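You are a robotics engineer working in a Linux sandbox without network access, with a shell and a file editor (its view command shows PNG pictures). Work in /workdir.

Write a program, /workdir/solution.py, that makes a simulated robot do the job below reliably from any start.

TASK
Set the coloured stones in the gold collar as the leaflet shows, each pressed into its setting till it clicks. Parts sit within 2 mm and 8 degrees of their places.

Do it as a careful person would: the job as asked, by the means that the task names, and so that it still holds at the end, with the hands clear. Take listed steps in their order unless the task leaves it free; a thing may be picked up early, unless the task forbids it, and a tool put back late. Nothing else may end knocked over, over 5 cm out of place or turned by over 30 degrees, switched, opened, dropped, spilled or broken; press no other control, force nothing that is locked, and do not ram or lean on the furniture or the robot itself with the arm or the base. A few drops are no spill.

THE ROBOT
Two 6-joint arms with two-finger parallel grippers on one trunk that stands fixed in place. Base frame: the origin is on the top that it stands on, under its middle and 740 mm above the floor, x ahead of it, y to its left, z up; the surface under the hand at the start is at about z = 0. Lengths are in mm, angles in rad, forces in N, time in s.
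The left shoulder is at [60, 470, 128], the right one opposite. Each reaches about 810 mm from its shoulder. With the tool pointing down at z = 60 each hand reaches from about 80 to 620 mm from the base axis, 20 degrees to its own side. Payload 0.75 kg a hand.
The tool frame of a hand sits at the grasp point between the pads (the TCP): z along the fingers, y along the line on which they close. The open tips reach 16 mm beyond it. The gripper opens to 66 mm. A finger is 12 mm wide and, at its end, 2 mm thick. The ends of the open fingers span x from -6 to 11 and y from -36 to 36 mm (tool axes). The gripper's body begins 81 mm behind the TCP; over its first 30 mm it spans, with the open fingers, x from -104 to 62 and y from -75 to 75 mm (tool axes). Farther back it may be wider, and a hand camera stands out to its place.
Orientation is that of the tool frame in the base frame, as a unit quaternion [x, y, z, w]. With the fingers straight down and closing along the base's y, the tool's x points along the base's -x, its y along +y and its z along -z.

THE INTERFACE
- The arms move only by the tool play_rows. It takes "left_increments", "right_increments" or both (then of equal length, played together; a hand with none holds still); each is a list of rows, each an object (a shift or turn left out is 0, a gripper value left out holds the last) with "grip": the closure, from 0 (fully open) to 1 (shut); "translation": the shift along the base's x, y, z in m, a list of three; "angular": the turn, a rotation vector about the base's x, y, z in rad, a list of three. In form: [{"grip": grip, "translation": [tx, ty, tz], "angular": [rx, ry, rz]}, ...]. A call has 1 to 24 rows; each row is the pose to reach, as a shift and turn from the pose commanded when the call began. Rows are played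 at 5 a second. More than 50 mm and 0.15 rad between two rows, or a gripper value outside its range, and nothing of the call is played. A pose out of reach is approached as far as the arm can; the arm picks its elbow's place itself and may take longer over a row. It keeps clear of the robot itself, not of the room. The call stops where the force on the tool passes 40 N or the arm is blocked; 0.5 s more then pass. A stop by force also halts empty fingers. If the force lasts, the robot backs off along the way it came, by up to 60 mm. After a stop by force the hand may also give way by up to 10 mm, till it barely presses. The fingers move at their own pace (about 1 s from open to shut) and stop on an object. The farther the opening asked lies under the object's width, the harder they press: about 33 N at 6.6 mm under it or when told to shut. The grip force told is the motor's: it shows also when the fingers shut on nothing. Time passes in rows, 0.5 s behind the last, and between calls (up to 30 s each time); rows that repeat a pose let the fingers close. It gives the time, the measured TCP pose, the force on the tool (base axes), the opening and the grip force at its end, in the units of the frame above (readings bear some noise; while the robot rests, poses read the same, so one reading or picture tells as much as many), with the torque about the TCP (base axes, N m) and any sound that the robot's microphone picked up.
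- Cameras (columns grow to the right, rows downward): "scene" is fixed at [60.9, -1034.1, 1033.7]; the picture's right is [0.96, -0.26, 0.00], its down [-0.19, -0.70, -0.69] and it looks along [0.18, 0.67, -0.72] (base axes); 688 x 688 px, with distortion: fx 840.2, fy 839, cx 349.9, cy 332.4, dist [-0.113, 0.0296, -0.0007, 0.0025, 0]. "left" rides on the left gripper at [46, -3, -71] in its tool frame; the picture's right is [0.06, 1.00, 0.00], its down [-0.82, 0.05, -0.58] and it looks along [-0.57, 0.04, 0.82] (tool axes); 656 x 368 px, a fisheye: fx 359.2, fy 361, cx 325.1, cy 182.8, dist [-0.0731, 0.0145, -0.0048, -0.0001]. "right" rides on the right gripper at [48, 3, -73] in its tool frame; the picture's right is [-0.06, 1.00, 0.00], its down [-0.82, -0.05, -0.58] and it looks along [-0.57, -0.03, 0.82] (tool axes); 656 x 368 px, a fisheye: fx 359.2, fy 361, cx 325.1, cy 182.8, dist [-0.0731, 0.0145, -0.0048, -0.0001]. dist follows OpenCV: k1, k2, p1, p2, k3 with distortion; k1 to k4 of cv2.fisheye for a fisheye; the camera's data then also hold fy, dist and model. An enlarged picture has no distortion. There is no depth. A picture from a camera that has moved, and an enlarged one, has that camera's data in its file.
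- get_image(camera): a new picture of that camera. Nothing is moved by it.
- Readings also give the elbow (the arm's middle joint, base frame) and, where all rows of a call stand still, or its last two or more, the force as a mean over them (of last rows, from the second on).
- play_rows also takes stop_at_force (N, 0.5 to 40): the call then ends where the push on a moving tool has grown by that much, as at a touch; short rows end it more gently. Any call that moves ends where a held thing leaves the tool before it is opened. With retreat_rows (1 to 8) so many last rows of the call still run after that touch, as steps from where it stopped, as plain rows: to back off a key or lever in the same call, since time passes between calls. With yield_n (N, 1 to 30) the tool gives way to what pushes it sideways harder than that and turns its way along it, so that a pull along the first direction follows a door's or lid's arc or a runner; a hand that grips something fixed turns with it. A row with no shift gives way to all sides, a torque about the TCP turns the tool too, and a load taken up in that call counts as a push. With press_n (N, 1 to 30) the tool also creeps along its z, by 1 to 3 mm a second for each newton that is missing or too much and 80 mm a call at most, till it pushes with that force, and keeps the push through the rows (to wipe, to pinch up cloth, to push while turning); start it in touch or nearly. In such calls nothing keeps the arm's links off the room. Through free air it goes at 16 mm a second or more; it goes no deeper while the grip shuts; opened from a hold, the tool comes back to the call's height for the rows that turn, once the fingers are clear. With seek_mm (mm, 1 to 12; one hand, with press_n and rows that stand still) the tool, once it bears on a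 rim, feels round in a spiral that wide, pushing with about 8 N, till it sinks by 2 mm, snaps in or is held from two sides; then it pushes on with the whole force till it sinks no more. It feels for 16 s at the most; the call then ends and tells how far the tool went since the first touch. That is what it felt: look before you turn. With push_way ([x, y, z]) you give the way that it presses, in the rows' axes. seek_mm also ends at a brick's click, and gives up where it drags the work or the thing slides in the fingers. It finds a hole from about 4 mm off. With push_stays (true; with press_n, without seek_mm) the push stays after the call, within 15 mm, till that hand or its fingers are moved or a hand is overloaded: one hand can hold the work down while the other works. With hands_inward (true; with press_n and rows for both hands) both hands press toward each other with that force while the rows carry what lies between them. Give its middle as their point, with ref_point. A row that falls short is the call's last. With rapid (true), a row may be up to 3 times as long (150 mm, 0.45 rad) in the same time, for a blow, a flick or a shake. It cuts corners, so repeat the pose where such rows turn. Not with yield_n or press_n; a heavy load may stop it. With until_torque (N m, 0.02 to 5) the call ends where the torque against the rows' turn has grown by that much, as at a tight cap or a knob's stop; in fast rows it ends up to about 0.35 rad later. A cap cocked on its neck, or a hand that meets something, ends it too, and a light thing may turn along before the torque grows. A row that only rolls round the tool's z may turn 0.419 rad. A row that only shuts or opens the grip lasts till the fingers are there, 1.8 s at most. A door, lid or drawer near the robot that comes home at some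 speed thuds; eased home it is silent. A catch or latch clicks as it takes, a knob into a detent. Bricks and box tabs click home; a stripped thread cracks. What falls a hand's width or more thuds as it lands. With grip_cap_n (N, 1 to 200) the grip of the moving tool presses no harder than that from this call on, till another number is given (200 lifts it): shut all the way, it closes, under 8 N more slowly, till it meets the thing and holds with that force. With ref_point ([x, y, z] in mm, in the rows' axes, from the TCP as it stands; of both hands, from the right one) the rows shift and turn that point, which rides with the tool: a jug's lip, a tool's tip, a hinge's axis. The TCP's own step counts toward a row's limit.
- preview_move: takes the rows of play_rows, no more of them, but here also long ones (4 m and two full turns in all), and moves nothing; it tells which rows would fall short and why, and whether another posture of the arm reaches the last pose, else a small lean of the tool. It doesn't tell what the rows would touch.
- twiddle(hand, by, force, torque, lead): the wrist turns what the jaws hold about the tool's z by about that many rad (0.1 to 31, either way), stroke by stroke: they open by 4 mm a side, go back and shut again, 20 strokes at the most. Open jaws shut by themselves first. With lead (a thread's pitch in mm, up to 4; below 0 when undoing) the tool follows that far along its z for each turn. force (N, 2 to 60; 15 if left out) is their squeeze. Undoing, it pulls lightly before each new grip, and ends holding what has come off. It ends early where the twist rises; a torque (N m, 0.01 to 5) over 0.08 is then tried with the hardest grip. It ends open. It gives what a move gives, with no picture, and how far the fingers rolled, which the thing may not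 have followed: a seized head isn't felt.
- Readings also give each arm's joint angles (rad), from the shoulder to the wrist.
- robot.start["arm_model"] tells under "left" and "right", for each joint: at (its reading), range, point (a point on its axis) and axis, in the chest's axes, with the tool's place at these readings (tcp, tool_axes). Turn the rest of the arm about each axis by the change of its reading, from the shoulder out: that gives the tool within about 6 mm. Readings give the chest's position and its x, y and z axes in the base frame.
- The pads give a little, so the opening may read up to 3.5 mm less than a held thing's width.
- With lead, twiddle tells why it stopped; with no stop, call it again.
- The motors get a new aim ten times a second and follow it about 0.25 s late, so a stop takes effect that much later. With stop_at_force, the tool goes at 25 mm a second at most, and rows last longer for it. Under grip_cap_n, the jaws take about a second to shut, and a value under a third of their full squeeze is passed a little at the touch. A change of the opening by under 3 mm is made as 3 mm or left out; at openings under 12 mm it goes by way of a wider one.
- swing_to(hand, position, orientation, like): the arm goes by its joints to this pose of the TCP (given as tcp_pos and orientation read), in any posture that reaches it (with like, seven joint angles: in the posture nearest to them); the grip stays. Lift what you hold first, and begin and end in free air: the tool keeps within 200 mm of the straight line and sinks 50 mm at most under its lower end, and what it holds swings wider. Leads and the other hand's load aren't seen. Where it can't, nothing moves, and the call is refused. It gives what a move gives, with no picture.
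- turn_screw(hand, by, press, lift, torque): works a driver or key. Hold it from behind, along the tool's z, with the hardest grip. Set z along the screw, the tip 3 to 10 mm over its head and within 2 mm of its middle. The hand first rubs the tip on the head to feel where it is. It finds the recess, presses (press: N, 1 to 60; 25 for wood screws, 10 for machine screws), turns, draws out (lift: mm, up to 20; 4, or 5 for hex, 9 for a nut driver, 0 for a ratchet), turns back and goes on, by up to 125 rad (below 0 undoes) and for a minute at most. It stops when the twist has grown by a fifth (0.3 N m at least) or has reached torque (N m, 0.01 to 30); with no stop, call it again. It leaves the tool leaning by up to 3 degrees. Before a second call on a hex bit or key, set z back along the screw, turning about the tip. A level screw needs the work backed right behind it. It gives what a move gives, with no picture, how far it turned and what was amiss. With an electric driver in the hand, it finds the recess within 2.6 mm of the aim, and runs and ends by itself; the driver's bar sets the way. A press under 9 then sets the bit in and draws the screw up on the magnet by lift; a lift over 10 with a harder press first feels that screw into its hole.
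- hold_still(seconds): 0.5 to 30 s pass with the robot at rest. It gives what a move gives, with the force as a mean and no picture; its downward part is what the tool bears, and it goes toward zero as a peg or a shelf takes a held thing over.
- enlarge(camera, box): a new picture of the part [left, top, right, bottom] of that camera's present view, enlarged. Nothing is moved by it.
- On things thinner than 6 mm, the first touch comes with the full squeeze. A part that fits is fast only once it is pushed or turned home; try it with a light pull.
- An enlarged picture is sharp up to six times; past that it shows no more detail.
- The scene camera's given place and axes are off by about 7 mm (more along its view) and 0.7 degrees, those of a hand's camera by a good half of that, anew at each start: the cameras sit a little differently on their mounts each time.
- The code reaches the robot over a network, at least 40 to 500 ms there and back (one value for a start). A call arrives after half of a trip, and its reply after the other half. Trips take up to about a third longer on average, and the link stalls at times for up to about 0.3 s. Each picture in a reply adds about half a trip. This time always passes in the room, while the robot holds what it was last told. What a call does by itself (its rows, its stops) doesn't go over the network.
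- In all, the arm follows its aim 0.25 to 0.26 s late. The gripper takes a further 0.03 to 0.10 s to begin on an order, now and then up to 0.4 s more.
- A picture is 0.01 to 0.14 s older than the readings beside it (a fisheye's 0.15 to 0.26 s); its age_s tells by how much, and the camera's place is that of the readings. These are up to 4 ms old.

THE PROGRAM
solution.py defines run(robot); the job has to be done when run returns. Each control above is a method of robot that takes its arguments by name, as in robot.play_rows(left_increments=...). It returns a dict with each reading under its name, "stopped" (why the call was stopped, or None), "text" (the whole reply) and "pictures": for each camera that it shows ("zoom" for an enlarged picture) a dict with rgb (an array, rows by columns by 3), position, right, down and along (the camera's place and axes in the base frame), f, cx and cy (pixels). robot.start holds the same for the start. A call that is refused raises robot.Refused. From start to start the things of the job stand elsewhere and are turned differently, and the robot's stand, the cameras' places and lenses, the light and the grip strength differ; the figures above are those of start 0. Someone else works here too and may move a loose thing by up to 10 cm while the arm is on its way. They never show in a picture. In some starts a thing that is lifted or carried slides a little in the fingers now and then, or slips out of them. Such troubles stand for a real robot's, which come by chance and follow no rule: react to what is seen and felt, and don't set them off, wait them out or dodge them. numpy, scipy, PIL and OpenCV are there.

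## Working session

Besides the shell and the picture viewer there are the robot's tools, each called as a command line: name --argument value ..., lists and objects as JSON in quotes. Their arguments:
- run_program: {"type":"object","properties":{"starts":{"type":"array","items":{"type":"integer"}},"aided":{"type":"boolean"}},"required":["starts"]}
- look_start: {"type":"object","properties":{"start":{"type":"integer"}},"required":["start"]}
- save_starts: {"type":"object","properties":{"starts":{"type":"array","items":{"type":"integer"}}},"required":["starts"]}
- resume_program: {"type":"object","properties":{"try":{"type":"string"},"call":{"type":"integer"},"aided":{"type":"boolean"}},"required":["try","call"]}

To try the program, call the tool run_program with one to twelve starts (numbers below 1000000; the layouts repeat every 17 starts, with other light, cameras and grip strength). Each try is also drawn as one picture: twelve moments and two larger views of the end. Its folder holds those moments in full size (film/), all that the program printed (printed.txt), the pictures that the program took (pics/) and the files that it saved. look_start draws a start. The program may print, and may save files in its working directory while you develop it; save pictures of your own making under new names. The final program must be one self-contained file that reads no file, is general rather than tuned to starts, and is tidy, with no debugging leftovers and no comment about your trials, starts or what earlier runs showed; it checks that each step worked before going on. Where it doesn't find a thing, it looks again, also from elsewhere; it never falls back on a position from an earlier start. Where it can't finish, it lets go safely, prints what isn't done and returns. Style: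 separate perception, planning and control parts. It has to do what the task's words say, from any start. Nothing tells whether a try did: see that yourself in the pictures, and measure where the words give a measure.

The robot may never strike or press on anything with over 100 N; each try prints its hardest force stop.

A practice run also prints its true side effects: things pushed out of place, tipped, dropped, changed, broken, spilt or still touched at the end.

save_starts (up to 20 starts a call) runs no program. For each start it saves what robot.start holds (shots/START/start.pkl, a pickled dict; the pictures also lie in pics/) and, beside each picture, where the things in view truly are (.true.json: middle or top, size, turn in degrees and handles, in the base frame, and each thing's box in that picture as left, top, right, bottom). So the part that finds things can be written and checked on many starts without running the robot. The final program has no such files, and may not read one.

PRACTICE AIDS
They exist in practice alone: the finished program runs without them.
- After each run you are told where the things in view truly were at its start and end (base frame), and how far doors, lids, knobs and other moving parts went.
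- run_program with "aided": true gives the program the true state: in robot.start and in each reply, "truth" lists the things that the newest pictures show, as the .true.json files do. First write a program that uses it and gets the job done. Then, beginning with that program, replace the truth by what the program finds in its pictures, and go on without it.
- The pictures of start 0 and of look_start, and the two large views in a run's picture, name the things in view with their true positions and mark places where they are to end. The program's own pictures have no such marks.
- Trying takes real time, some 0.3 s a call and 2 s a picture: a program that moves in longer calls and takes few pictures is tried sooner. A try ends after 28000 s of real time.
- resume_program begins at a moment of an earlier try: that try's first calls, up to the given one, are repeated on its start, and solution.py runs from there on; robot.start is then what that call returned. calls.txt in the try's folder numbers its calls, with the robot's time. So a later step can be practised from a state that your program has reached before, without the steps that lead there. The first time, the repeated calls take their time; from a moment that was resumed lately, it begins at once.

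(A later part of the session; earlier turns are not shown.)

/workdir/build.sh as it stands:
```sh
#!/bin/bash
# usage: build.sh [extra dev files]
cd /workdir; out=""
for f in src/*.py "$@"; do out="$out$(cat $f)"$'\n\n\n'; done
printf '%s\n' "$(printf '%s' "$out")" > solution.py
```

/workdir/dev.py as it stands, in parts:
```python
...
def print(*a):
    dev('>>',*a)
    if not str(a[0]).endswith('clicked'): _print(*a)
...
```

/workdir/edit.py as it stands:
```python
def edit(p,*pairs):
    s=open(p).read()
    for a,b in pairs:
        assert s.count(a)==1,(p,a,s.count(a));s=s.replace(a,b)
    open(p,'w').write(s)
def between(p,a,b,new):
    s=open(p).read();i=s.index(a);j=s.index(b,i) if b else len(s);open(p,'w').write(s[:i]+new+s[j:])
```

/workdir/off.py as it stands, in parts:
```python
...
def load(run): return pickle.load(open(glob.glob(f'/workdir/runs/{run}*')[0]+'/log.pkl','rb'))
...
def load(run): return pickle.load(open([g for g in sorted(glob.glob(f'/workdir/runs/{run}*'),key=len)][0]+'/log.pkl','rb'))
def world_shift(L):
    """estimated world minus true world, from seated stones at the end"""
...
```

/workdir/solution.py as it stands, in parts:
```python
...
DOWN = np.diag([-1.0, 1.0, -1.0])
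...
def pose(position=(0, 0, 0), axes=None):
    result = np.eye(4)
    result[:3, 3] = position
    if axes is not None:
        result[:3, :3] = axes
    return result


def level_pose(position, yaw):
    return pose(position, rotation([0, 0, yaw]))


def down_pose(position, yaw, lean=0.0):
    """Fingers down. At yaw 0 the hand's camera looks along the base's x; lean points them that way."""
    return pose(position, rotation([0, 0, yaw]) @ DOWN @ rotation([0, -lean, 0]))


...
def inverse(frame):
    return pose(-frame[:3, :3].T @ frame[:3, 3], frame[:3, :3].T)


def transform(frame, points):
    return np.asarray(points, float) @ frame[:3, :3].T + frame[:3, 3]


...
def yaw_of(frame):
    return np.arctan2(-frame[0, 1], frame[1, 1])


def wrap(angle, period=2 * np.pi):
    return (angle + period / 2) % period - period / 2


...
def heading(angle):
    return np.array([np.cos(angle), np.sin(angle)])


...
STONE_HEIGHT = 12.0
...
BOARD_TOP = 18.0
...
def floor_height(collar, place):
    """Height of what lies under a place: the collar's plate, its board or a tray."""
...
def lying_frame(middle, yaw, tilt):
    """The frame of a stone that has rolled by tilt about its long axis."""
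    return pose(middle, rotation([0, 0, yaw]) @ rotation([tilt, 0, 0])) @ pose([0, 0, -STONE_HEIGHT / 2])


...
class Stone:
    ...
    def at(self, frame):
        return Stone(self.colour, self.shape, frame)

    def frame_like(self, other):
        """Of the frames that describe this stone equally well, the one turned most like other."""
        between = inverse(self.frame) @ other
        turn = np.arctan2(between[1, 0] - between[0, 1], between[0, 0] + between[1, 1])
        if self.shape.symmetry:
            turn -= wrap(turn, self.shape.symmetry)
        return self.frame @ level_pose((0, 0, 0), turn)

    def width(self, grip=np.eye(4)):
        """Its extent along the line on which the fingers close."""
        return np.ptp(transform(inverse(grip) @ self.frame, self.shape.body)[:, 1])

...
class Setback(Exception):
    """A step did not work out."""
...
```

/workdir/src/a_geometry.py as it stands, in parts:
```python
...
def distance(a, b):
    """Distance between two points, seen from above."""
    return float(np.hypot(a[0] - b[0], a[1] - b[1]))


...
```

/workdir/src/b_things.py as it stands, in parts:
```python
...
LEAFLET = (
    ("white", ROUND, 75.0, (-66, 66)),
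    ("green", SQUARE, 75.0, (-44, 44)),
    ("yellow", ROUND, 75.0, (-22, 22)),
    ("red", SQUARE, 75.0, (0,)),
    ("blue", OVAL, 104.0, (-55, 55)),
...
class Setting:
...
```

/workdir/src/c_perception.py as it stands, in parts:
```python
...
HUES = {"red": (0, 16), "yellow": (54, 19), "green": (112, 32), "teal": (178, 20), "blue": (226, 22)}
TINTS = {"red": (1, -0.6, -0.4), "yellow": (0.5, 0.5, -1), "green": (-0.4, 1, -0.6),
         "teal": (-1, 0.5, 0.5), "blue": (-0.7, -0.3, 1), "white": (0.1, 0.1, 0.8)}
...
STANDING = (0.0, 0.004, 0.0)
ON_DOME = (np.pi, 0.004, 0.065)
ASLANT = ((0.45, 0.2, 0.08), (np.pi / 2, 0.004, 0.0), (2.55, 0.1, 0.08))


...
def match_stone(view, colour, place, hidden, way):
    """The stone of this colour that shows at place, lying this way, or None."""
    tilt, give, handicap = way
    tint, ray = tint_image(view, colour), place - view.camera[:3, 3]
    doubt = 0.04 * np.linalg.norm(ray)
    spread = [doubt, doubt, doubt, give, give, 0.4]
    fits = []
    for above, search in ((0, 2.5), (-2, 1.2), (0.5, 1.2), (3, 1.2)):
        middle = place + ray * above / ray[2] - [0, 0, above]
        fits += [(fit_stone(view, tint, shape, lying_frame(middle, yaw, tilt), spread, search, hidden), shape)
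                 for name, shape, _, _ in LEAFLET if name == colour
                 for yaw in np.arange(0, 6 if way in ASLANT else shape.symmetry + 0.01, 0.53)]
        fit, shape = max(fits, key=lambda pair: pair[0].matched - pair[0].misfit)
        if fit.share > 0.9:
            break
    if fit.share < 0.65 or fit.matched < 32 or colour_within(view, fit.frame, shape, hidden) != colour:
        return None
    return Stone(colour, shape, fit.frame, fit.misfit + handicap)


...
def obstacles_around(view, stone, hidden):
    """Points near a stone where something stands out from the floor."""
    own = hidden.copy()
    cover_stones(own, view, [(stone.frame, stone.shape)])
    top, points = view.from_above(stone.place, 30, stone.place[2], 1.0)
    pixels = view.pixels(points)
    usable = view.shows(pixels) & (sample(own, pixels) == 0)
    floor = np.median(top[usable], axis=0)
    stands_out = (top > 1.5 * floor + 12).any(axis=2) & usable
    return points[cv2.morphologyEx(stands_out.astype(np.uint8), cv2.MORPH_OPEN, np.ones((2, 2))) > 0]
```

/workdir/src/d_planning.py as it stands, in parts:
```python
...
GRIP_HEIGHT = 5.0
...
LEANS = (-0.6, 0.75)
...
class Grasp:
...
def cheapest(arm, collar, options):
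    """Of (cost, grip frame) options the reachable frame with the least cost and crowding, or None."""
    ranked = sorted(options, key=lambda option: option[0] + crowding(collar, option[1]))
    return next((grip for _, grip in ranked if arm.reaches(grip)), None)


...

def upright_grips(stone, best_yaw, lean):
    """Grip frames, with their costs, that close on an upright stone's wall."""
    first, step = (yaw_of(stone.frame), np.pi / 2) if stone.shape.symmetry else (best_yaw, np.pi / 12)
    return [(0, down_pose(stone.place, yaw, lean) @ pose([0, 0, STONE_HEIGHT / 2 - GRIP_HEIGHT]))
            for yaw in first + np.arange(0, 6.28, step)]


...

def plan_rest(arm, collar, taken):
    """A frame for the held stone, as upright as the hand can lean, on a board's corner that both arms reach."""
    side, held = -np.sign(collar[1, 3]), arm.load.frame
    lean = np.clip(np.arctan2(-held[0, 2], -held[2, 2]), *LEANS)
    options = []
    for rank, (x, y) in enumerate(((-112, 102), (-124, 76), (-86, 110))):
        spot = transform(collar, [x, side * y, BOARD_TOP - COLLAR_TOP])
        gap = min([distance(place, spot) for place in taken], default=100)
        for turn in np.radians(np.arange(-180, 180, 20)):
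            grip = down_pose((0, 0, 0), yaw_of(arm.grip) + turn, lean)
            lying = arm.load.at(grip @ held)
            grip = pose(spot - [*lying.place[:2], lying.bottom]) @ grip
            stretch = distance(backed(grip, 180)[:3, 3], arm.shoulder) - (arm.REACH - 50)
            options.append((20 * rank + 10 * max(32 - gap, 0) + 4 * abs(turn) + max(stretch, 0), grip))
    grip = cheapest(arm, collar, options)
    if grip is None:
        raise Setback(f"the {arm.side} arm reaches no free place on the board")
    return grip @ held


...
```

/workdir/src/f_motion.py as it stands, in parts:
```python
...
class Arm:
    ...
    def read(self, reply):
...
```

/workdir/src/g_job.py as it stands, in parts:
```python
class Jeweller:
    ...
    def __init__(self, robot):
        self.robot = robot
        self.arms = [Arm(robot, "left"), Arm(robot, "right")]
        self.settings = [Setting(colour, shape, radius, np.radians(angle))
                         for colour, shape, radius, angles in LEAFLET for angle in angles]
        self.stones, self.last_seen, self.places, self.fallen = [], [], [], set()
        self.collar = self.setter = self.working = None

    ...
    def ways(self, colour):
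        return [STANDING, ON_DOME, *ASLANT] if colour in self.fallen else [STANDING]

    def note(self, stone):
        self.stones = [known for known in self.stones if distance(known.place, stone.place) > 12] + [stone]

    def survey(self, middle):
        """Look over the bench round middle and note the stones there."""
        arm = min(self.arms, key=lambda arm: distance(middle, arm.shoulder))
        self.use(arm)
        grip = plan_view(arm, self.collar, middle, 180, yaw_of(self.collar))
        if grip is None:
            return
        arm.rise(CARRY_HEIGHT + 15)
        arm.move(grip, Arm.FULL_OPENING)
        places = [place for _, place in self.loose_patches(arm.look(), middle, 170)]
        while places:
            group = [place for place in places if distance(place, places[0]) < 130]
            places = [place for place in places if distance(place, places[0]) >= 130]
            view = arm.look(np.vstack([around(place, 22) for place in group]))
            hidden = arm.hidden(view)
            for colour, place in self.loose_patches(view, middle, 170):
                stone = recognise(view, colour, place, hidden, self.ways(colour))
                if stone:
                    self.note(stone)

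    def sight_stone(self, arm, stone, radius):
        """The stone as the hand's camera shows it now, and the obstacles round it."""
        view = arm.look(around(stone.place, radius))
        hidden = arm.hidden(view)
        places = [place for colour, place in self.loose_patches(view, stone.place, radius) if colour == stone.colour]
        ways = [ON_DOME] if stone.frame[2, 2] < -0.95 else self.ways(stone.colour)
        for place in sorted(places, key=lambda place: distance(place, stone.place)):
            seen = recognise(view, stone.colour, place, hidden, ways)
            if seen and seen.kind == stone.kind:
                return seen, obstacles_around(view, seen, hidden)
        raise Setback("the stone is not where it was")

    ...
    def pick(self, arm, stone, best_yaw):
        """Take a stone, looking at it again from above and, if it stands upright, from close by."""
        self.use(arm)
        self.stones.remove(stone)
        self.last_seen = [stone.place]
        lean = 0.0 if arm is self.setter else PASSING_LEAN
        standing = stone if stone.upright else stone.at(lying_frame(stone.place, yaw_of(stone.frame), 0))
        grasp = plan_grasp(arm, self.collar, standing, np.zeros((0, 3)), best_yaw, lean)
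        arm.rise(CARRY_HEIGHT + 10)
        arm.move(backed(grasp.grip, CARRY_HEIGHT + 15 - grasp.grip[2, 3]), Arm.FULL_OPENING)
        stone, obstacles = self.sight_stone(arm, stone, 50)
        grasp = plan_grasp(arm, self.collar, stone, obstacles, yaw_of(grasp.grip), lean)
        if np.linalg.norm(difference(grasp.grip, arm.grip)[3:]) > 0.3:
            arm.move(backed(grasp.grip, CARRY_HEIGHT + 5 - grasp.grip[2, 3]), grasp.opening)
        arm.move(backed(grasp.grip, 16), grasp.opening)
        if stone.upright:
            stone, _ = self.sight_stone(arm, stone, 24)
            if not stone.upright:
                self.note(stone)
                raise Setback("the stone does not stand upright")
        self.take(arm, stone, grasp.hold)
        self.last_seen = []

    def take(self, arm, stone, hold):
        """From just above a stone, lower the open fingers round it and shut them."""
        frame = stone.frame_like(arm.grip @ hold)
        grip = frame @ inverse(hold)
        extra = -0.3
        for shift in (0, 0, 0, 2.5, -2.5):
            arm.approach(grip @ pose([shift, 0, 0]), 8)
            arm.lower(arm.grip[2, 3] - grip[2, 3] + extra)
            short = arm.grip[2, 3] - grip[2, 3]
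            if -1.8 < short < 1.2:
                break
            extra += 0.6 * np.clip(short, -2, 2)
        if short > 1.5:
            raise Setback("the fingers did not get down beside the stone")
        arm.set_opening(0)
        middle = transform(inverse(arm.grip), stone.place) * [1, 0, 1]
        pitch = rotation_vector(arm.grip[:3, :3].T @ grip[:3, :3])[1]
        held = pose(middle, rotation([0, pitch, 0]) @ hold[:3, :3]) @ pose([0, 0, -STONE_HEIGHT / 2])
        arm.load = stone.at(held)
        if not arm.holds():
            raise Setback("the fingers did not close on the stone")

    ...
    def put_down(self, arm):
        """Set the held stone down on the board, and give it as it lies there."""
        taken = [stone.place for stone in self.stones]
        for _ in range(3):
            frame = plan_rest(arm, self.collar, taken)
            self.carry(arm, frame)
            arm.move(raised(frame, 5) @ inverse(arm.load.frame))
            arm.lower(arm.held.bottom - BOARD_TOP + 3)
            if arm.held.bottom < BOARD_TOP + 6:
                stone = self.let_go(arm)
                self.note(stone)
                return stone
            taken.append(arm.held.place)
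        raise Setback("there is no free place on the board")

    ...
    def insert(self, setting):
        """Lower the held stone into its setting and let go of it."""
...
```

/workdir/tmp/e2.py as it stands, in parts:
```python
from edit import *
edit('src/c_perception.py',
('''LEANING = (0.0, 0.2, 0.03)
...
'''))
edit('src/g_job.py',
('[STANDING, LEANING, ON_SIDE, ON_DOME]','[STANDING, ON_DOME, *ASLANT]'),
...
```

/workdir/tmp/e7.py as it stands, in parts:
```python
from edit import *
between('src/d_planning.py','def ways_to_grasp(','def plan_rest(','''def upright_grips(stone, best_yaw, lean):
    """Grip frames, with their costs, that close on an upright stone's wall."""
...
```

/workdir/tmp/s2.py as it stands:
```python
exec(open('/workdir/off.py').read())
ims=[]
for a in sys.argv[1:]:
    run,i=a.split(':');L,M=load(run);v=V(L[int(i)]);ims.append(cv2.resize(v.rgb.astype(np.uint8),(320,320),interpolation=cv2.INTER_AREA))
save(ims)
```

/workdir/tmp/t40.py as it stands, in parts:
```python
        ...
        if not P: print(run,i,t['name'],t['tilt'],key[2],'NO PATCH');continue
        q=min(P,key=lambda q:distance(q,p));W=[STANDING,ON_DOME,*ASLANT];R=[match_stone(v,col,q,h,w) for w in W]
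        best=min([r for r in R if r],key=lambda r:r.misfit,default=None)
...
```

```bash
cd /workdir; for f in runs/028_start547/dev.txt runs/028_start9/dev.txt; do grep -n -B3 -A6 -m1 'red square stone at +0 degrees: the stone is not' $f | cut -c1-170; echo ...; done; grep -n -B22 -m1 'did not get down' runs/028_start325/dev.txt | cut -c1-170 | grep -v 'move off\|lined'; echo ...;  grep -n -B22 -m1 'teal.*did not get down' runs/028_start325/dev.txt | cut -c1-170| grep -v 'move off\|lined'; echo ...; grep -n -B22 -m1 'did not get down' runs/028_start547/dev.txt | cut -c1-170| grep -v 'move off\|lined'; echo ...;  grep -n -B22 -m1 'did not get down' runs/028_start9/dev.txt | cut -c1-170| grep -v 'move off\|lined'
```

```text
260-    push 13 34.4 True
261->> yellow round stone at +22 degrees: clicked
262- [62] call 378 right sight_stone ('red square stone', [253.0, -398.0, 10.0], -49.0, 0)
263:>> red square stone at +0 degrees: the stone is not where it was
264- [63] call 381 right survey 
265- [64] call 382 right survey 
266-  rec red [ 269. -422.   10.] ('square', array([ 270.6, -421.8,    6.5]), 39, 'tilt', 0, np.float64(0.1))
267-  rec red [ 236. -439.   10.] ('oval', array([ 235.7, -438.7,    8.5]), 126, 'tilt', 0, np.float64(0.25))
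268-  rec blue [ 266. -476.   10.] ('oval', array([ 267.2, -476.2,    7.4]), 104, 'tilt', 0, np.float64(0.11))
269- [65] call 383 right survey 
...
263-    push 14 33.8 True
264->> yellow round stone at +22 degrees: clicked
265- [59] call 380 right sight_stone ('red square stone', [202.0, -259.0, 10.0], -64.0, 0)
266:>> red square stone at +0 degrees: the stone is not where it was
267- [60] call 383 right survey 
268- [61] call 384 right survey 
269-  rec red [ 203. -259.   10.] ('square', array([ 205.2, -258.4,    6.6]), 25, 'tilt', 0, np.float64(0.16))
270-  rec red [ 115. -274.   10.] ('oval', array([ 115.8, -273.6,    8.4]), 106, 'tilt', 0, np.float64(0.2))
271-  rec blue [ 132. -319.   10.] ('oval', array([ 132.6, -319.3,    7.5]), 85, 'tilt', 0, np.float64(0.13))
272- [62] call 387 right sight_stone ('red square stone', [202.0, -259.0, 10.0], -64.0, 0)
...
450-  rec blue [251.  56.  10.] ('oval', array([252.7,  54.6,   5.1]), 137, 'tilt', 0, np.float64(0.41))
452- [112] call 625 left sight_stone ('blue oval stone', [246.0, 67.0, 6.0], -134.0, 0)
453-  rec blue [252.  58.  10.] ('oval', array([253.4,  57.2,   6.9]), 138, 'tilt', 0, np.float64(0.39))
455- [113] call 628 left sight_stone ('blue oval stone', [246.0, 67.0, 6.0], -134.0, 0)
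456-  rec blue [253.  59.  10.] ('oval', array([253.6,  58. ,   8.1]), 137, 'tilt', 0, np.float64(0.51))
459-  lowered 14.8 [-41.64  23.68   0.99] 17.3 take
462-  lowered 15.9 [-41.84  23.68   0.88] 14.5 take
465-  lowered 17.0 [-42.01  23.67   0.78] 17.7 take
468-  lowered 18.5 [-45.3   22.56   1.09] 19.3 take
471-  lowered 20.4 [-38.32  23.5    0.86] 24.9 take
472:>> blue oval stone at +55 degrees: the fingers did not get down beside the stone
...
601->> INJECTED DROP teal oval stone put_down [238.  71.]
602->> teal oval stone at -33 degrees: dropped
605- [149] call 840 left survey 
606- [150] call 841 left survey 
607-  rec teal [270.  95.  10.] ('oval', array([272. ,  94.2,   6.9]), 52, 'tilt', 0, np.float64(0.21))
608-  rec blue [249.  56.  10.] ('oval', array([253.3,  54. ,   1.8]), -43, 'tilt', 0, np.float64(0.29))
609- [151] call 844 left sight_stone ('teal oval stone', [264.0, 106.0, 10.0], -43.0, 180)
610-  rec teal [271. 102.  10.] ('oval', array([270.1,  99.8,   9.8]), 48, 'tilt', 180, np.float64(0.46))
611-   TEXT 845 ['left hand would fall short: row 9, 10, 11, 12, 13, 14 (row 9: joint 6 at its end (1 is at the shoulder); short by 2.0 mm and 1.937 rad; another posture 
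613-  lowered 10.7 [-68.69  62.88  -6.85] 15.5 take
615-  lowered 8.4 [-68.25  62.29  -6.75] 15.3 take
617-  lowered 12.8 [-68.81  62.72  -6.71] 14.0 take
619-  lowered 13.9 [-71.06  62.29  -6.72] 14.2 take
621-  lowered 14.4 [-66.49  62.78  -6.94] 16.6 take
622:>> teal oval stone at -33 degrees: the fingers did not get down beside the stone
...
381->> INJECTED DROP teal oval stone insert [252. -76.]
382->> teal oval stone at -33 degrees: dropped
383- [93] call 563 right survey 
384- [94] call 564 right survey 
385- [95] call 565 right survey 
386-  rec teal [208.  34.  10.] ('oval', array([210.1,  36.2,   2.7]), 40, 'tilt', 0, np.float64(0.35))
387-  rec teal [211.  38.  10.] None
389- [96] call 568 right sight_stone ('teal oval stone', [182.0, 53.0, 6.0], -49.0, 0)
390-  rec teal [206.  34.  10.] ('oval', array([207. ,  34.2,   5.4]), 40, 'tilt', 0, np.float64(0.42))
391- [97] call 571 right sight_stone ('teal oval stone', [182.0, 53.0, 6.0], -49.0, 0)
392-  rec teal [206.  34.  10.] ('oval', array([206.6,  34.2,   7.1]), 40, 'tilt', 0, np.float64(0.36))
394-  lowered 8.9 [-115.95   -7.86   -8.24] 12.9 take
396-  lowered 8.9 [-116.89   -8.21   -8.29] 11.7 take
398-  lowered 10.5 [-116.01   -8.15   -8.22] 10.3 take
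400-  lowered 10.6 [-115.46  -10.85   -8.18] 10.3 take
402-  lowered 13.2 [-115.98   -4.7    -8.36] 11.5 take
403:>> teal oval stone at -33 degrees: the fingers did not get down beside the stone
...
441-  rec teal [264. 229.  10.] ('oval', array([264.9, 228.4,   9.2]), 163, 'tilt', 0, np.float64(0.14))
442- [100] call 632 left sight_stone ('teal oval stone', [264.0, 228.0, 10.0], -107.0, 0)
443-  rec teal [264. 228.  10.] ('oval', array([265. , 228.1,   9.8]), 163, 'tilt', 0, np.float64(0.29))
445-  lowered 8.0 [-167.42  130.77  -12.35] 3.0 take
446-  picked teal oval stone [ 0.94 -0.    4.2 ] 16.5 call 638
447-  lowered 7.5 [-46.08  24.27  -3.44] 7.7 put_down
449- [101] call 651 right sight_stone ('teal oval stone', [200.0, 32.0, 24.0], -107.0, 0)
450-  rec teal [199.  32.  24.] ('oval', array([199.7,  31.8,  23.3]), -17, 'tilt', 0, np.float64(0.09))
451- [102] call 654 right sight_stone ('teal oval stone', [200.0, 32.0, 24.0], -107.0, 0)
452-  rec teal [200.  32.  24.] ('oval', array([200. ,  31.9,  24.1]), 163, 'tilt', 0, np.float64(0.17))
454-  lowered 7.7 [-47.57  24.44   3.62] 3.6 take
456-  lowered 11.5 [-47.35  23.07   0.06] 3.3 take
458-  lowered 8.0 [-47.38  23.94  -0.07] 1.2 take
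460-  lowered 9.1 [-49.22  23.14  -0.48] 0.5 take
462-  lowered 0.5 [-43.84  24.1    5.25] 3.5 take
463:>> teal oval stone at +33 degrees: the fingers did not get down beside the stone
```

```bash
cd /workdir; f=runs/028_start658/dev.txt; grep -n -A12 'INJECTED DROP green square stone insert' $f | cut -c1-170;  grep -n -A22 'INJECTED DROP yellow' $f | cut -c1-170 | grep -v 'move off\|lined'; grep -n -B8 -m1 'does not stand' runs/028_start547/dev.txt | cut -c1-170
```

```text
179:>> INJECTED DROP green square stone insert [ 308. -145.]
180->> green square stone at +44 degrees: dropped
181- [47] call 244 right survey 
182- [48] call 245 right survey 
183-  rec green [ 260. -125.   27.] None
184- [49] call 249 left survey 
185- [50] call 250 left survey 
186-  rec teal [253.  74.  10.] ('oval', array([253.2,  73.9,   7.4]), 86, 'tilt', 0, np.float64(0.17))
187- [51] call 251 left survey 
188-  move off [ 3.42 -1.76 -1.43 -0.73 -0.56 -0.37] park
189- [52] call 255 right survey 
190- [53] call 256 right survey 
191-  rec yellow [ 281. -395.   10.] ('round', array([ 284. , -396.3,    8. ]), -3, 'tilt', 0, np.float64(0.1))
724:>> INJECTED DROP yellow round stone insert [ 300. -157.]
725->> yellow round stone at +22 degrees: dropped
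726- [299] call 779 right survey 
727- [300] call 780 right survey 
728-  rec yellow [ 268. -107.   27.] ('round', array([ 267.7, -108.4,   30.1]), -31, 'tilt', 32, np.float64(0.54))
729-  rec green [ 260. -124.   27.] None
730- [301] call 781 right survey 
731- [302] call 784 right sight_stone ('white round stone', [284.0, -102.0, 27.0], 76.0, 0)
732-  rec yellow [ 269. -108.   27.] ('round', array([ 270.4, -107.4,   24.8]), 66, 'tilt', 143, np.float64(0.52))
734-  lowered 6.4 [  3.93 -15.85   6.03] 4.4 take
736-  lowered 8.2 [  3.7  -15.31   5.43] 5.4 take
737-  picked yellow round stone [ 4.92 -0.02 -1.71] 14.6 call 793
740-  lowered 10.7 [-44.65  20.35  11.52] 16.9 put_down
741-  lowered 10.6 [-40.52  -6.76  11.11] 17.5 put_down
742-  lowered 10.2 [-36.07 -11.61  10.8 ] 17.7 put_down
743->> yellow round stone at +22 degrees: there is no free place on the board
744-  lowered 10.0 [-46.6   20.33  10.93] 15.7 put_down
745-  lowered 10.0 [-42.97  -8.3   10.8 ] 19.2 put_down
746-  lowered 10.2 [-36.15 -11.67  10.57] 16.2 put_down
658-  lowered 9.3 [-79.02   8.26 -17.84] 1.5 take
659-  picked red oval stone [-0.33  0.   -7.78] 23.6 call 996
660-  lowered 9.2 [-41.33  20.7    7.84] 5.9 put_down
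661-  move off [-1.32 -1.81 -3.33  0.49  0.32  0.06] pick
662- [167] call 1007 right sight_stone ('teal oval stone', [228.0, -63.0, 27.0], -127.0, 0)
663-  rec red [226. -35.  24.] ('oval', array([224.6, -35.5,  26.8]), 23, 'tilt', 0, np.float64(0.13))
664- [168] call 1010 right sight_stone ('teal oval stone', [228.0, -63.0, 27.0], -127.0, 0)
665-  rec red [226. -35.  24.] ('oval', array([224.6, -35.7,  23.8]), 24, 'tilt', 180, np.float64(0.17))
666:>> red oval stone at -11 degrees: the stone does not stand upright
```

```bash
cd /workdir; python tmp/s2.py 028_start658:48 028_start658:302 028_start325:113 028_start325:151 028_start547:97 028_start547:167 028_start547:168
```

```text
(no output)
```

View /workdir/tmp/m.png

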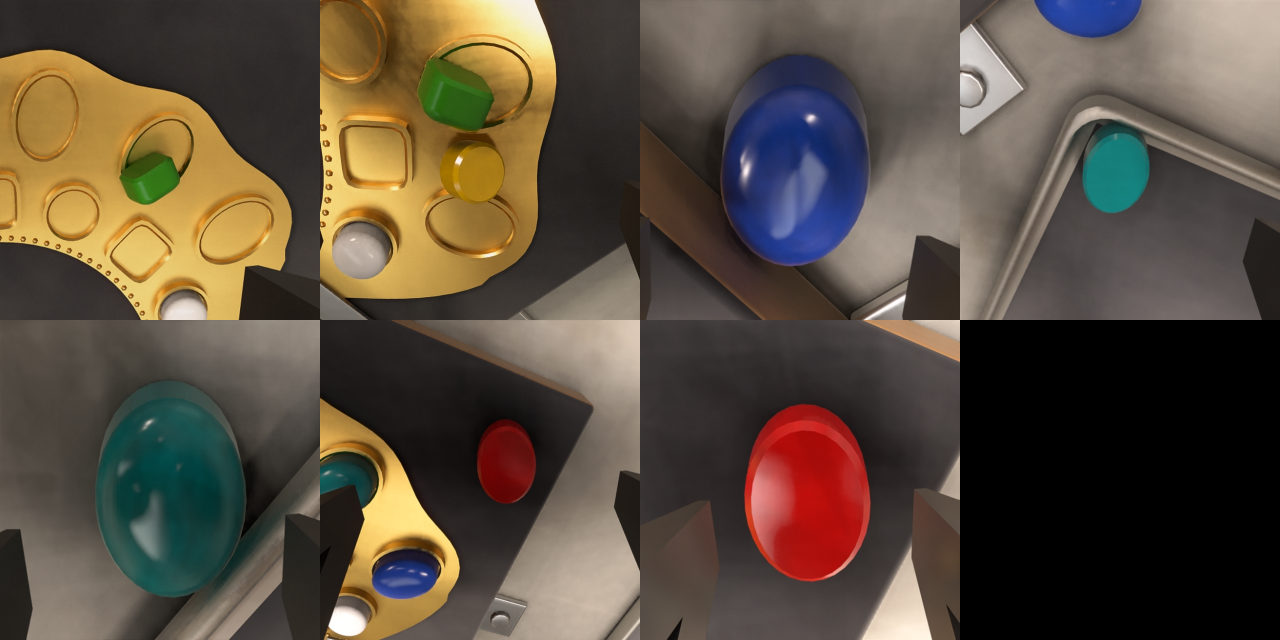

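```bash
cd /workdir; cp -r src bak/src_08; cat > tmp/e3.py <<'EOF'
from edit import *
edit('src/c_perception.py',
('(np.pi / 2, 0.004, 0.0)','(np.pi / 2, 0.06, 0.03)'),
('''    stands_out = (top > 1.5 * floor + 12).any(axis=2) & usable
''','''    stands_out = ((top > 1.5 * floor + 12) | (top < 0.55 * floor - 30)).any(axis=2) & usable
'''))
between('src/d_planning.py','def upright_grips','def plan_rest','''def plain_grips(stone, best_yaw, lean):
    """Grip frames all round a stone, with their costs: those along its own axes are best."""
    any_yaw = stone.upright and not stone.shape.symmetry
    first = best_yaw if any_yaw else np.arctan2(stone.frame[1, 0], stone.frame[0, 0])
    depth = pose([0, 0, STONE_HEIGHT / 2 - GRIP_HEIGHT])
    return [(0 if any_yaw or step % 6 == 0 else 60, down_pose(stone.place, first + step * np.pi / 12, lean) @ depth)
            for step in range(24)]


def righting_grips(stone):
    """Leaning grip frames, with their costs, on a fallen stone: leaning the other way turns its dome upward."""
    across = np.cross(stone.frame[:3, 0], [0, 0, 1])
    to_dome = np.arctan2(*np.copysign(1, across @ stone.frame[:3, 2]) * across[1::-1])
    options = []
    for yaw, most in zip((to_dome, to_dome + np.pi), LEANS):
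        for lean, cost in ((most, -150), (most / 2, -100)):
            place = [*(stone.place[:2] + 3 * lean * heading(yaw)), stone.bottom + GRIP_HEIGHT + 5 * abs(lean)]
            options.append((cost, down_pose(place, yaw, lean)))
    return options


def plan_grasp(arm, collar, stone, obstacles, best_yaw, lean):
    """A grasp that is clear of obstacles; by the stone's narrow sides where the arm can."""
    def room(grip):
        local = transform(inverse(level_pose(stone.place, yaw_of(grip))), obstacles)
        return np.abs(local[np.abs(local[:, 0]) < 8, 1]).min(initial=40) - stone.width(grip) / 2

    def drawbacks(grip):
        wide = max(stone.width(grip) - 2 * stone.shape.half_width, 0)
        tight = 6 * max(11 - room(grip), 0) + 20 * max(4 - room(grip), 0)
        return tight + 6 * wide + 4 * abs(wrap(yaw_of(grip) - best_yaw))

    options = plain_grips(stone, best_yaw, lean)
    if not stone.upright and floor_height(collar, stone.place) == BOARD_TOP:
        options += righting_grips(stone)
    grip = cheapest(arm, collar, [(cost + drawbacks(grip), grip) for cost, grip in options])
    if grip is None:
        raise Setback(f"the {stone} is out of the {arm.side} arm's reach")
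    hold = inverse(grip) @ stone.frame_like(grip @ pose(axes=DOWN))
    return Grasp(grip, hold, stone.width(grip) + np.clip(2 * (room(grip) - 4), 6, 11))


''')
edit('src/g_job.py',
('''        self.stones, self.last_seen, self.places, self.fallen = [], [], [], set()
''','''        self.stones, self.last_seen, self.places, self.bumps, self.fallen = [], [], [], [], set()
'''),
('''        ways = [ON_DOME] if stone.frame[2, 2] < -0.95 else self.ways(stone.colour)
''','''        ways = self.ways(stone.colour) if stone.upright else OVERTURNED
'''),
('[STANDING, ON_DOME, *ASLANT] if colour in self.fallen else [STANDING]','(STANDING, LEANING, *OVERTURNED) if colour in self.fallen else (STANDING,)'),
('''        standing = stone if stone.upright else stone.at(lying_frame(stone.place, yaw_of(stone.frame), 0))
''','''        standing = stone if stone.upright else stone.at(lying_frame(stone.place, best_yaw, 0))
'''),
('''stone, obstacles, yaw_of(grasp.grip), lean)''','''stone, np.vstack([obstacles, *self.bumps]), yaw_of(grasp.grip), lean)'''),
('''                self.note(stone)
                raise Setback("the stone does not stand upright")
        self.take(arm, stone, grasp.hold)
        self.last_seen = []
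''','''                self.note(stone)
                return self.pick(arm, stone, best_yaw)
        self.take(arm, stone, grasp.hold)
        self.last_seen, self.bumps = [], []
'''),
('''            if -1.8 < short < 1.2:
                break
            extra += 0.6 * np.clip(short, -2, 2)
        if short > 1.5:
''','''            if -2.2 < short < 1.2 or short > 7:
                break
            extra += 0.6 * np.clip(short, -2, 2)
        if short > 1.5:
            self.bumps += [transform(grip, [0, side * (stone.width(grip) / 2 + 2), 0]) for side in (-1, 1)]
'''),
('BOARD_TOP + 6:','BOARD_TOP + 9:'))
edit('src/c_perception.py',
('''ON_DOME = (np.pi, 0.004, 0.065)
ASLANT = ((0.45, 0.2, 0.08), (np.pi / 2, 0.06, 0.03), (2.55, 0.1, 0.08))
''','''LEANING = (0.45, 0.2, 0.08)
OVERTURNED = ((np.pi / 2, 0.06, 0.03), (2.55, 0.1, 0.08), (np.pi, 0.004, 0.065))
'''),
('6 if way in ASLANT else','6 if 0 < tilt < np.pi else'))
edit('tmp/t40.py',('W=[STANDING,ON_DOME,*ASLANT]','W=[STANDING,LEANING,*OVERTURNED]'))
EOF
PYTHONPATH=. python tmp/e3.py && ./build.sh && python -c "import solution"; cat edit.py; awk 'length>120{print FILENAME": "FNR": "length}' solution.py
(python tmp/t40.py 028_start325 027_start9 028_start6 028_start9 > tmp/o1.txt &  python tmp/t40.py 028_start547 028_start658 027_start547 > tmp/o2.txt; wait); cat tmp/o1.txt tmp/o2.txt | grep 'WRONG\|Counter\|NO P'; grep -h ' 90 . ->' tmp/o1.txt tmp/o2.txt | cut -c1-90 | head -30
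```

```text
def edit(p,*pairs):
    s=open(p).read()
    for a,b in pairs:
        assert s.count(a)==1,(p,a,s.count(a));s=s.replace(a,b)
    open(p,'w').write(s)
def between(p,a,b,new):
    s=open(p).read();i=s.index(a);j=s.index(b,i) if b else len(s);open(p,'w').write(s[:i]+new+s[j:])
028_start325 150 teal oval stone 180 2 -> 0 oval [0.21, 0.3, None, 0.37, 0.25] WRONG
028_start325 161 teal oval stone 180 2 -> 0 oval [0.23, 0.38, None, 0.53, 0.3] WRONG
028_start325 169 teal oval stone 180 2 -> 0 oval [0.22, 0.35, None, 0.42, 0.27] WRONG
028_start325 181 teal oval stone 180 2 -> 0 oval [0.2, 0.33, None, 0.43, 0.25] WRONG
028_start325 186 teal oval stone 180 2 -> 0 oval [0.16, 0.31, None, 0.45, 0.22] WRONG
028_start325 202 teal oval stone 180 2 -> 0 oval [0.16, 0.29, None, 0.38, 0.23] WRONG
027_start9 32 green square stone 180 2 -> 0 square [0.33, 0.34, 0.5, 0.52, 0.34] WRONG
027_start9 34 green square stone 180 1 -> 14 square [0.33, 0.3, 0.48, 0.42, 0.31] WRONG
027_start9 36 green square stone 180 2 -> 24 square [0.3, 0.29, 0.48, 0.42, 0.32] WRONG
027_start9 49 green square stone 90 2 -> None None [None, None, None, None, None] WRONG
027_start9 118 green square stone 90 1 -> None None [None, None, None, None, None] WRONG
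027_start9 154 yellow round stone 180 2 -> 0 round [0.12, 0.29, None, 0.31, 0.18] WRONG
028_start9 128 red oval stone 149 2 -> 92 oval [None, 0.57, 0.41, 0.57, None] WRONG
028_start9 130 red oval stone 149 1 -> 34 oval [None, 0.35, None, 0.4, None] WRONG
028_start9 131 red oval stone 149 0 -> 33 oval [None, 0.41, None, 0.51, None] WRONG
Counter({(True, True): 77, (False, True): 26, (False, False): 15}) 192.2822995185852
028_start547 167 red oval stone 180 1 -> 0 oval [0.13, 0.64, None, None, 0.13] WRONG
028_start547 170 red oval stone 180 2 -> 0 oval [0.21, 0.62, None, None, 0.23] WRONG
028_start658 48 green square stone 90 2 -> None None [None, None, None, None, None] WRONG
028_start658 297 green square stone 90 1 -> None None [None, None, None, None, None] WRONG
028_start658 300 green square stone 91 2 -> None None [None, None, None, None, None] WRONG
028_start658 300 yellow round stone 146 2 -> 32 round [None, 0.54, None, 0.54, None] WRONG
028_start658 302 green square stone 91 1 -> None None [None, None, None, None, None] WRONG
028_start658 352 green square stone 90 2 -> None None [None, None, None, None, None] WRONG
Counter({(True, True): 61, (False, True): 16, (False, False): 8}) 156.43645691871643
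028_start325 64 red square stone 90 1 -> 91 square [0.53, 0.51, 0.18, 0.38, 0.59] 
027_start9 49 green square stone 90 2 -> None None [None, None, None, None, None] WRONG
027_start9 118 green square stone 90 1 -> None None [None, None, None, None, None] WRONG
027_start9 147 yellow round stone 90 2 -> 93 round [None, None, 0.35, None, None] 
027_start9 150 yellow round stone 90 1 -> 90 round [None, None, 0.18, None, None] 
027_start9 157 yellow round stone 90 1 -> 90 round [None, None, 0.18, None, None] 
027_start9 159 yellow round stone 90 2 -> 90 round [None, None, 0.18, None, None] 
028_start6 37 green square stone 90 1 -> 90 square [0.48, 0.49, 0.17, 0.46, None] 
028_start9 72 blue oval stone 90 2 -> 91 oval [None, None, 0.37, None, None] 
028_start9 75 blue oval stone 90 1 -> 90 oval [None, None, 0.34, None, None] 
028_start9 109 teal oval stone 90 2 -> 92 oval [None, None, 0.2, None, None] 
028_start9 110 teal oval stone 90 1 -> 90 oval [None, None, 0.32, None, None] 
028_start547 37 green square stone 90 2 -> 91 square [None, None, 0.33, None, None] 
028_start547 38 green square stone 90 1 -> 91 square [None, 0.62, 0.2, None, None] 
028_start547 196 red oval stone 90 1 -> 92 oval [None, None, 0.31, None, None] 
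028_start658 42 green square stone 90 2 -> 90 square [None, None, 0.18, None, None] 
028_start658 44 green square stone 90 1 -> 90 square [None, None, 0.24, None, None] 
028_start658 48 green square stone 90 2 -> None None [None, None, None, None, None] WRONG
028_start658 297 green square stone 90 1 -> None None [None, None, None, None, None] WRONG
028_start658 304 yellow round stone 90 2 -> 90 round [None, 0.17, 0.11, 0.35, None] 
028_start658 306 yellow round stone 90 1 -> 88 round [None, None, 0.17, None, None] 
028_start658 352 green square stone 90 2 -> None None [None, None, None, None, None] WRONG
027_start547 31 green square stone 90 2 -> 91 square [None, None, 0.21, None, None] 
027_start547 32 green square stone 90 2 -> 90 square [None, None, 0.22, 0.65, None] 
027_start547 33 green square stone 90 1 -> 90 square [None, None, 0.2, None, None] 
027_start547 36 green square stone 90 1 -> 90 square [None, None, 0.26, None, None] 
027_start547 88 yellow round stone 90 2 -> 91 round [None, None, 0.24, None, None] 
027_start547 90 yellow round stone 90 1 -> 90 round [None, None, 0.18, None, None] 
```

```bash
cd /workdir; cat tmp/t34.py | head -40; python tmp/t34.py 023_start103 023_start214 023_start436 028_start10 028_start6 | tail -12
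python - <<'EOF'
import sys;sys.path.insert(0,'/workdir')
from edit import *
edit('/workdir/src/c_perception.py',('"red": (1, -0.6, -0.4)','"red": (1, -0.8, -0.2)'),('"green": (-0.4, 1, -0.6)','"green": (-0.8, 1, -0.2)'))
EOF
./build.sh; python tmp/t34.py 023_start103 023_start214 023_start436 028_start10 028_start6 | tail -12
```

```text
exec(open('/workdir/off.py').read())
import re
HELD_BIAS=np.zeros(3);R={k:[] for k in SH};Z={k:[] for k in SH}
for run in sys.argv[1:]:
    L,M=load(run);w=world_shift(L);txt=open(glob.glob(f'runs/{run}')[0]+'/dev.txt').read()
    for i,l in enumerate(L):
        if l['tag']=='measure_load' and i+3<len(L) and L[i+3]['tag']=='sits':
            v=V(l);st=Stone(l['load'][0],SH[l['load'][1]],l['grip']@l['load'][2]);r=fit_held_stone(v,st,hid(v,l))
            old=l['grip']@L[i+1]['load'][2];d=(inverse(old)@r)[:3,3]
            m=re.search(rf'\[{i+3}\] call.*?SITS \w+ \[(.*?)\]',txt,re.S);s=np.array(m.group(1).split(),float)
            if s[2]<2.3: R[l['load'][1]].append(np.r_[s,s+d])
        if l['tag']=='sight_stone' and l['side']=='right' and L[i-1]['tag']=='sight_stone':
            T=[t for t in l['truth'] if t['name'].endswith('stone')];t=min(T,key=lambda t:distance(t['centre']+w,l['grip'][:3,3]));p=t['centre']+w
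            if distance(p,l['grip'][:3,3])<10:
                v=V(l);r=recognise(v,t['name'].split()[0],p,hid(v,l),False)
                if r: Z[r.shape.name].append(np.r_[l['grip'][:3,:3].T@(r.place-p)*[-1,1,-1],r.misfit])
                else: print('miss',run,i)
for k in R: print(k,len(R[k]),'sits old/new mean',np.mean(R[k],0),'sd',np.std(R[k],0),'| lying',np.mean(Z[k],0),np.std(Z[k],0))Traceback (most recent call last):
  File "/workdir/tmp/t34.py", line 15, in <module>
    v=V(l);r=recognise(v,t['name'].split()[0],p,hid(v,l),False)
             ~~~~~~~~~^^^^^^^^^^^^^^^^^^^^^^^^^^^^^^^^^^^^^^^^^
  File "<string>", line 706, in recognise
TypeError: 'bool' object is not iterable
Traceback (most recent call last):
  File "/workdir/tmp/t34.py", line 15, in <module>
    v=V(l);r=recognise(v,t['name'].split()[0],p,hid(v,l),False)
             ~~~~~~~~~^^^^^^^^^^^^^^^^^^^^^^^^^^^^^^^^^^^^^^^^^
  File "<string>", line 706, in recognise
TypeError: 'bool' object is not iterable
```

```bash
cd /workdir; sed -i 's/hid(v,l),False)/hid(v,l),[STANDING])/' tmp/t34.py; sed "s/^import re/import re;TINTS.update(red=(1,-0.6,-0.4),green=(-0.4,1,-0.6))/" tmp/t34.py > tmp/t34b.py
R="023_start103 023_start214 023_start436 028_start10 023_start769"; (python tmp/t34.py $R > tmp/o1.txt & python tmp/t34b.py $R > tmp/o2.txt; wait); echo new; cat tmp/o1.txt; echo old; cat tmp/o2.txt
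(python tmp/t22.py 023_start103 023_start214 023_start436 028_start10 > tmp/o1.txt & python tmp/t40.py 028_start658 027_start9 > tmp/o2.txt; wait); cat tmp/o1.txt; grep 'WRONG\|Counter' tmp/o2.txt
```

```text
new
miss 023_start103 6
miss 023_start103 13
miss 023_start103 43
miss 023_start103 59
miss 023_start103 66
miss 023_start214 7
miss 023_start214 14
miss 028_start10 13
miss 028_start10 59
miss 028_start10 75
miss 023_start769 8
miss 023_start769 15
miss 023_start769 45
miss 023_start769 61
miss 023_start769 68
round 20 sits old/new mean [ 0.23 -0.11  1.    0.53 -0.1   1.31] sd [0.25 0.23 0.24 0.24 0.24 0.27] | lying [ 0.67 -0.96 -0.16  0.14] [1.54 0.83 0.47 0.04]
square 14 sits old/new mean [ 0.31 -0.13  0.73  0.44 -0.1   1.37] sd [0.28 0.26 0.42 0.26 0.26 0.46] | lying [-0.05  0.3  -0.23  0.14] [1.02 1.66 0.55 0.04]
oval 28 sits old/new mean [ 0.05 -0.09  1.27  0.4  -0.08  1.43] sd [0.33 0.28 0.21 0.33 0.28 0.17] | lying [-0.05  0.1  -0.26  0.16] [0.97 1.57 0.42 0.05]
old
miss 023_start103 6
miss 023_start103 13
miss 023_start103 43
miss 023_start103 59
miss 023_start103 66
miss 023_start214 7
miss 023_start214 14
miss 028_start10 13
miss 028_start10 59
miss 028_start10 75
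miss 023_start769 8
miss 023_start769 15
miss 023_start769 45
miss 023_start769 61
miss 023_start769 68
round 20 sits old/new mean [ 0.23 -0.11  1.    0.53 -0.1   1.31] sd [0.25 0.23 0.24 0.24 0.24 0.27] | lying [ 0.67 -0.96 -0.16  0.14] [1.54 0.83 0.47 0.04]
square 14 sits old/new mean [ 0.31 -0.13  0.73  0.43 -0.1   1.4 ] sd [0.28 0.26 0.42 0.26 0.26 0.45] | lying [-0.05  0.31 -0.24  0.14] [1.02 1.66 0.55 0.04]
oval 28 sits old/new mean [ 0.05 -0.09  1.27  0.4  -0.08  1.43] sd [0.33 0.28 0.21 0.32 0.28 0.16] | lying [-0.05  0.1  -0.26  0.16] [0.97 1.57 0.42 0.05]
180 miss [] wrong [] [0.14 0.23 0.29 0.36] 36.944907426834106
028_start658 48 green square stone 90 2 -> None None [None, None, None, None, None] WRONG
028_start658 297 green square stone 90 1 -> None None [None, None, None, None, None] WRONG
028_start658 300 green square stone 91 2 -> None None [None, None, None, None, None] WRONG
028_start658 300 yellow round stone 146 2 -> 32 round [None, 0.54, None, 0.54, None] WRONG
028_start658 302 green square stone 91 1 -> None None [None, None, None, None, None] WRONG
027_start9 32 green square stone 180 2 -> 4 square [0.33, 0.32, 0.51, 0.52, 0.35] WRONG
027_start9 34 green square stone 180 1 -> 14 square [0.33, 0.29, 0.48, 0.4, 0.3] WRONG
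027_start9 36 green square stone 180 2 -> 0 square [0.3, 0.31, 0.49, 0.41, 0.33] WRONG
027_start9 49 green square stone 90 2 -> None None [None, None, None, None, None] WRONG
027_start9 118 green square stone 90 1 -> 27 square [None, 0.59, None, None, None] WRONG
027_start9 154 yellow round stone 180 2 -> 0 round [0.12, 0.29, None, 0.31, 0.18] WRONG
Counter({(True, True): 39, (False, True): 14, (False, False): 11}) 106.56276106834412
```

```bash
cd /workdir; cat > tmp/t41.py <<'EOF'
exec(open('/workdir/off.py').read())
S=[Setting(c,sh,r,np.radians(a)) for c,sh,r,an in LEAFLET for a in an];E=[]
for run in sorted(glob.glob('runs/02[02378]_*')):
    run=run[5:]
    try: L,M=load(run);w=world_shift(L)
    except Exception as e: continue
    hist={}
    for i,l in enumerate(L):
        for t in l['truth'] or []:
            if not t['name'].endswith('stone') or 'round' in t['name'] or t['centre'][2]>29 or t['centre'][2]<27 or t['tilt']>10: continue
            c=[(distance((l['collar']@s.local)[:3,3],t['centre']+w),k) for k,s in enumerate(S) if t['name']==f'{s.colour} {s.shape.name} stone'];d,k=min(c)
            if d<3: hist.setdefault(k,[]).append((i,l['tag'],t['centre'][2],round(wrap(t['yaw']+90+np.degrees(S[k].angle),np.degrees(S[k].shape.symmetry)))))
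    for k,h in hist.items():
        E.append((S[k].shape.name,h[0][3],h[-1][3]))
        if abs(h[-1][3])>=4: print(run,S[k],h[:4],h[-1])
for n in('square','oval'):
    a=np.array([e[1:] for e in E if e[0]==n]);print(n,len(a),a.mean(0),a.std(0),np.bincount(np.abs(a[:,1]).astype(int)))
EOF
python tmp/t41.py 2>&1 | grep -v Warn
```

```text
020_start11 teal oval stone at -33 degrees [(83, 'sits', 28.0, 1), (84, 'go_over', 28.0, 4), (85, 'sight_stone', 27.0, 4), (86, 'sight_stone', 27.0, 4)] (106, 'go_over', 27.0, 4)
020_start11 teal oval stone at +33 degrees [(91, 'sits', 29.0, 0), (92, 'go_over', 28.0, -5), (93, 'sight_stone', 27.0, -4), (94, 'sight_stone', 27.0, -4)] (106, 'go_over', 27.0, -4)
020_start15 blue oval stone at -55 degrees [(70, 'sits', 29.0, 0), (87, 'sits', 29.0, 0), (88, 'go_over', 28.0, 5), (89, 'sight_stone', 27.0, 4)] (126, 'go_over', 27.0, 4)
022_start16 teal oval stone at -33 degrees [(88, 'sits', 28.0, 0), (89, 'go_over', 28.0, 5), (90, 'sight_stone', 27.0, 4), (91, 'sight_stone', 27.0, 4)] (114, 'go_over', 27.0, 4)
022_start16 teal oval stone at +33 degrees [(97, 'sits', 28.0, -7), (98, 'go_over', 28.0, -5), (99, 'sight_stone', 27.0, -5), (100, 'sight_stone', 27.0, -5)] (114, 'go_over', 27.0, -5)
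022_start3 blue oval stone at -55 degrees [(70, 'sits', 28.0, -1), (71, 'go_over', 28.0, -4), (72, 'sight_stone', 27.0, -4), (73, 'sight_stone', 27.0, -4)] (119, 'go_over', 27.0, -4)
023_start103 red oval stone at -11 degrees [(113, 'sits', 28.0, -7), (114, 'go_over', 28.0, -6), (115, 'sight_stone', 27.0, -5), (116, 'sight_stone', 27.0, -5)] (123, 'go_over', 27.0, -5)
028_start547 teal oval stone at +33 degrees [(160, 'sits', 28.0, 0), (161, 'go_over', 28.0, -4), (162, 'sight_stone', 27.0, -4), (163, 'sight_stone', 27.0, -4)] (212, 'go_over', 27.0, -4)
028_start6 blue oval stone at -55 degrees [(97, 'sits', 28.0, 0), (98, 'go_over', 28.0, 6), (99, 'sight_stone', 27.0, 5), (100, 'sight_stone', 27.0, 5)] (139, 'go_over', 27.0, 5)
square 74 [-0.05 -0.03] [0.32 0.64] [53 18  3]
oval 149 [-0.13 -0.03] [1.   1.55] [64 49 21  6  6  3]
```

```bash
cd /workdir; cp -r src bak/src_09; ./build.sh dev.py slip.py; python -c "import solution"
```

```text
(no output)
```

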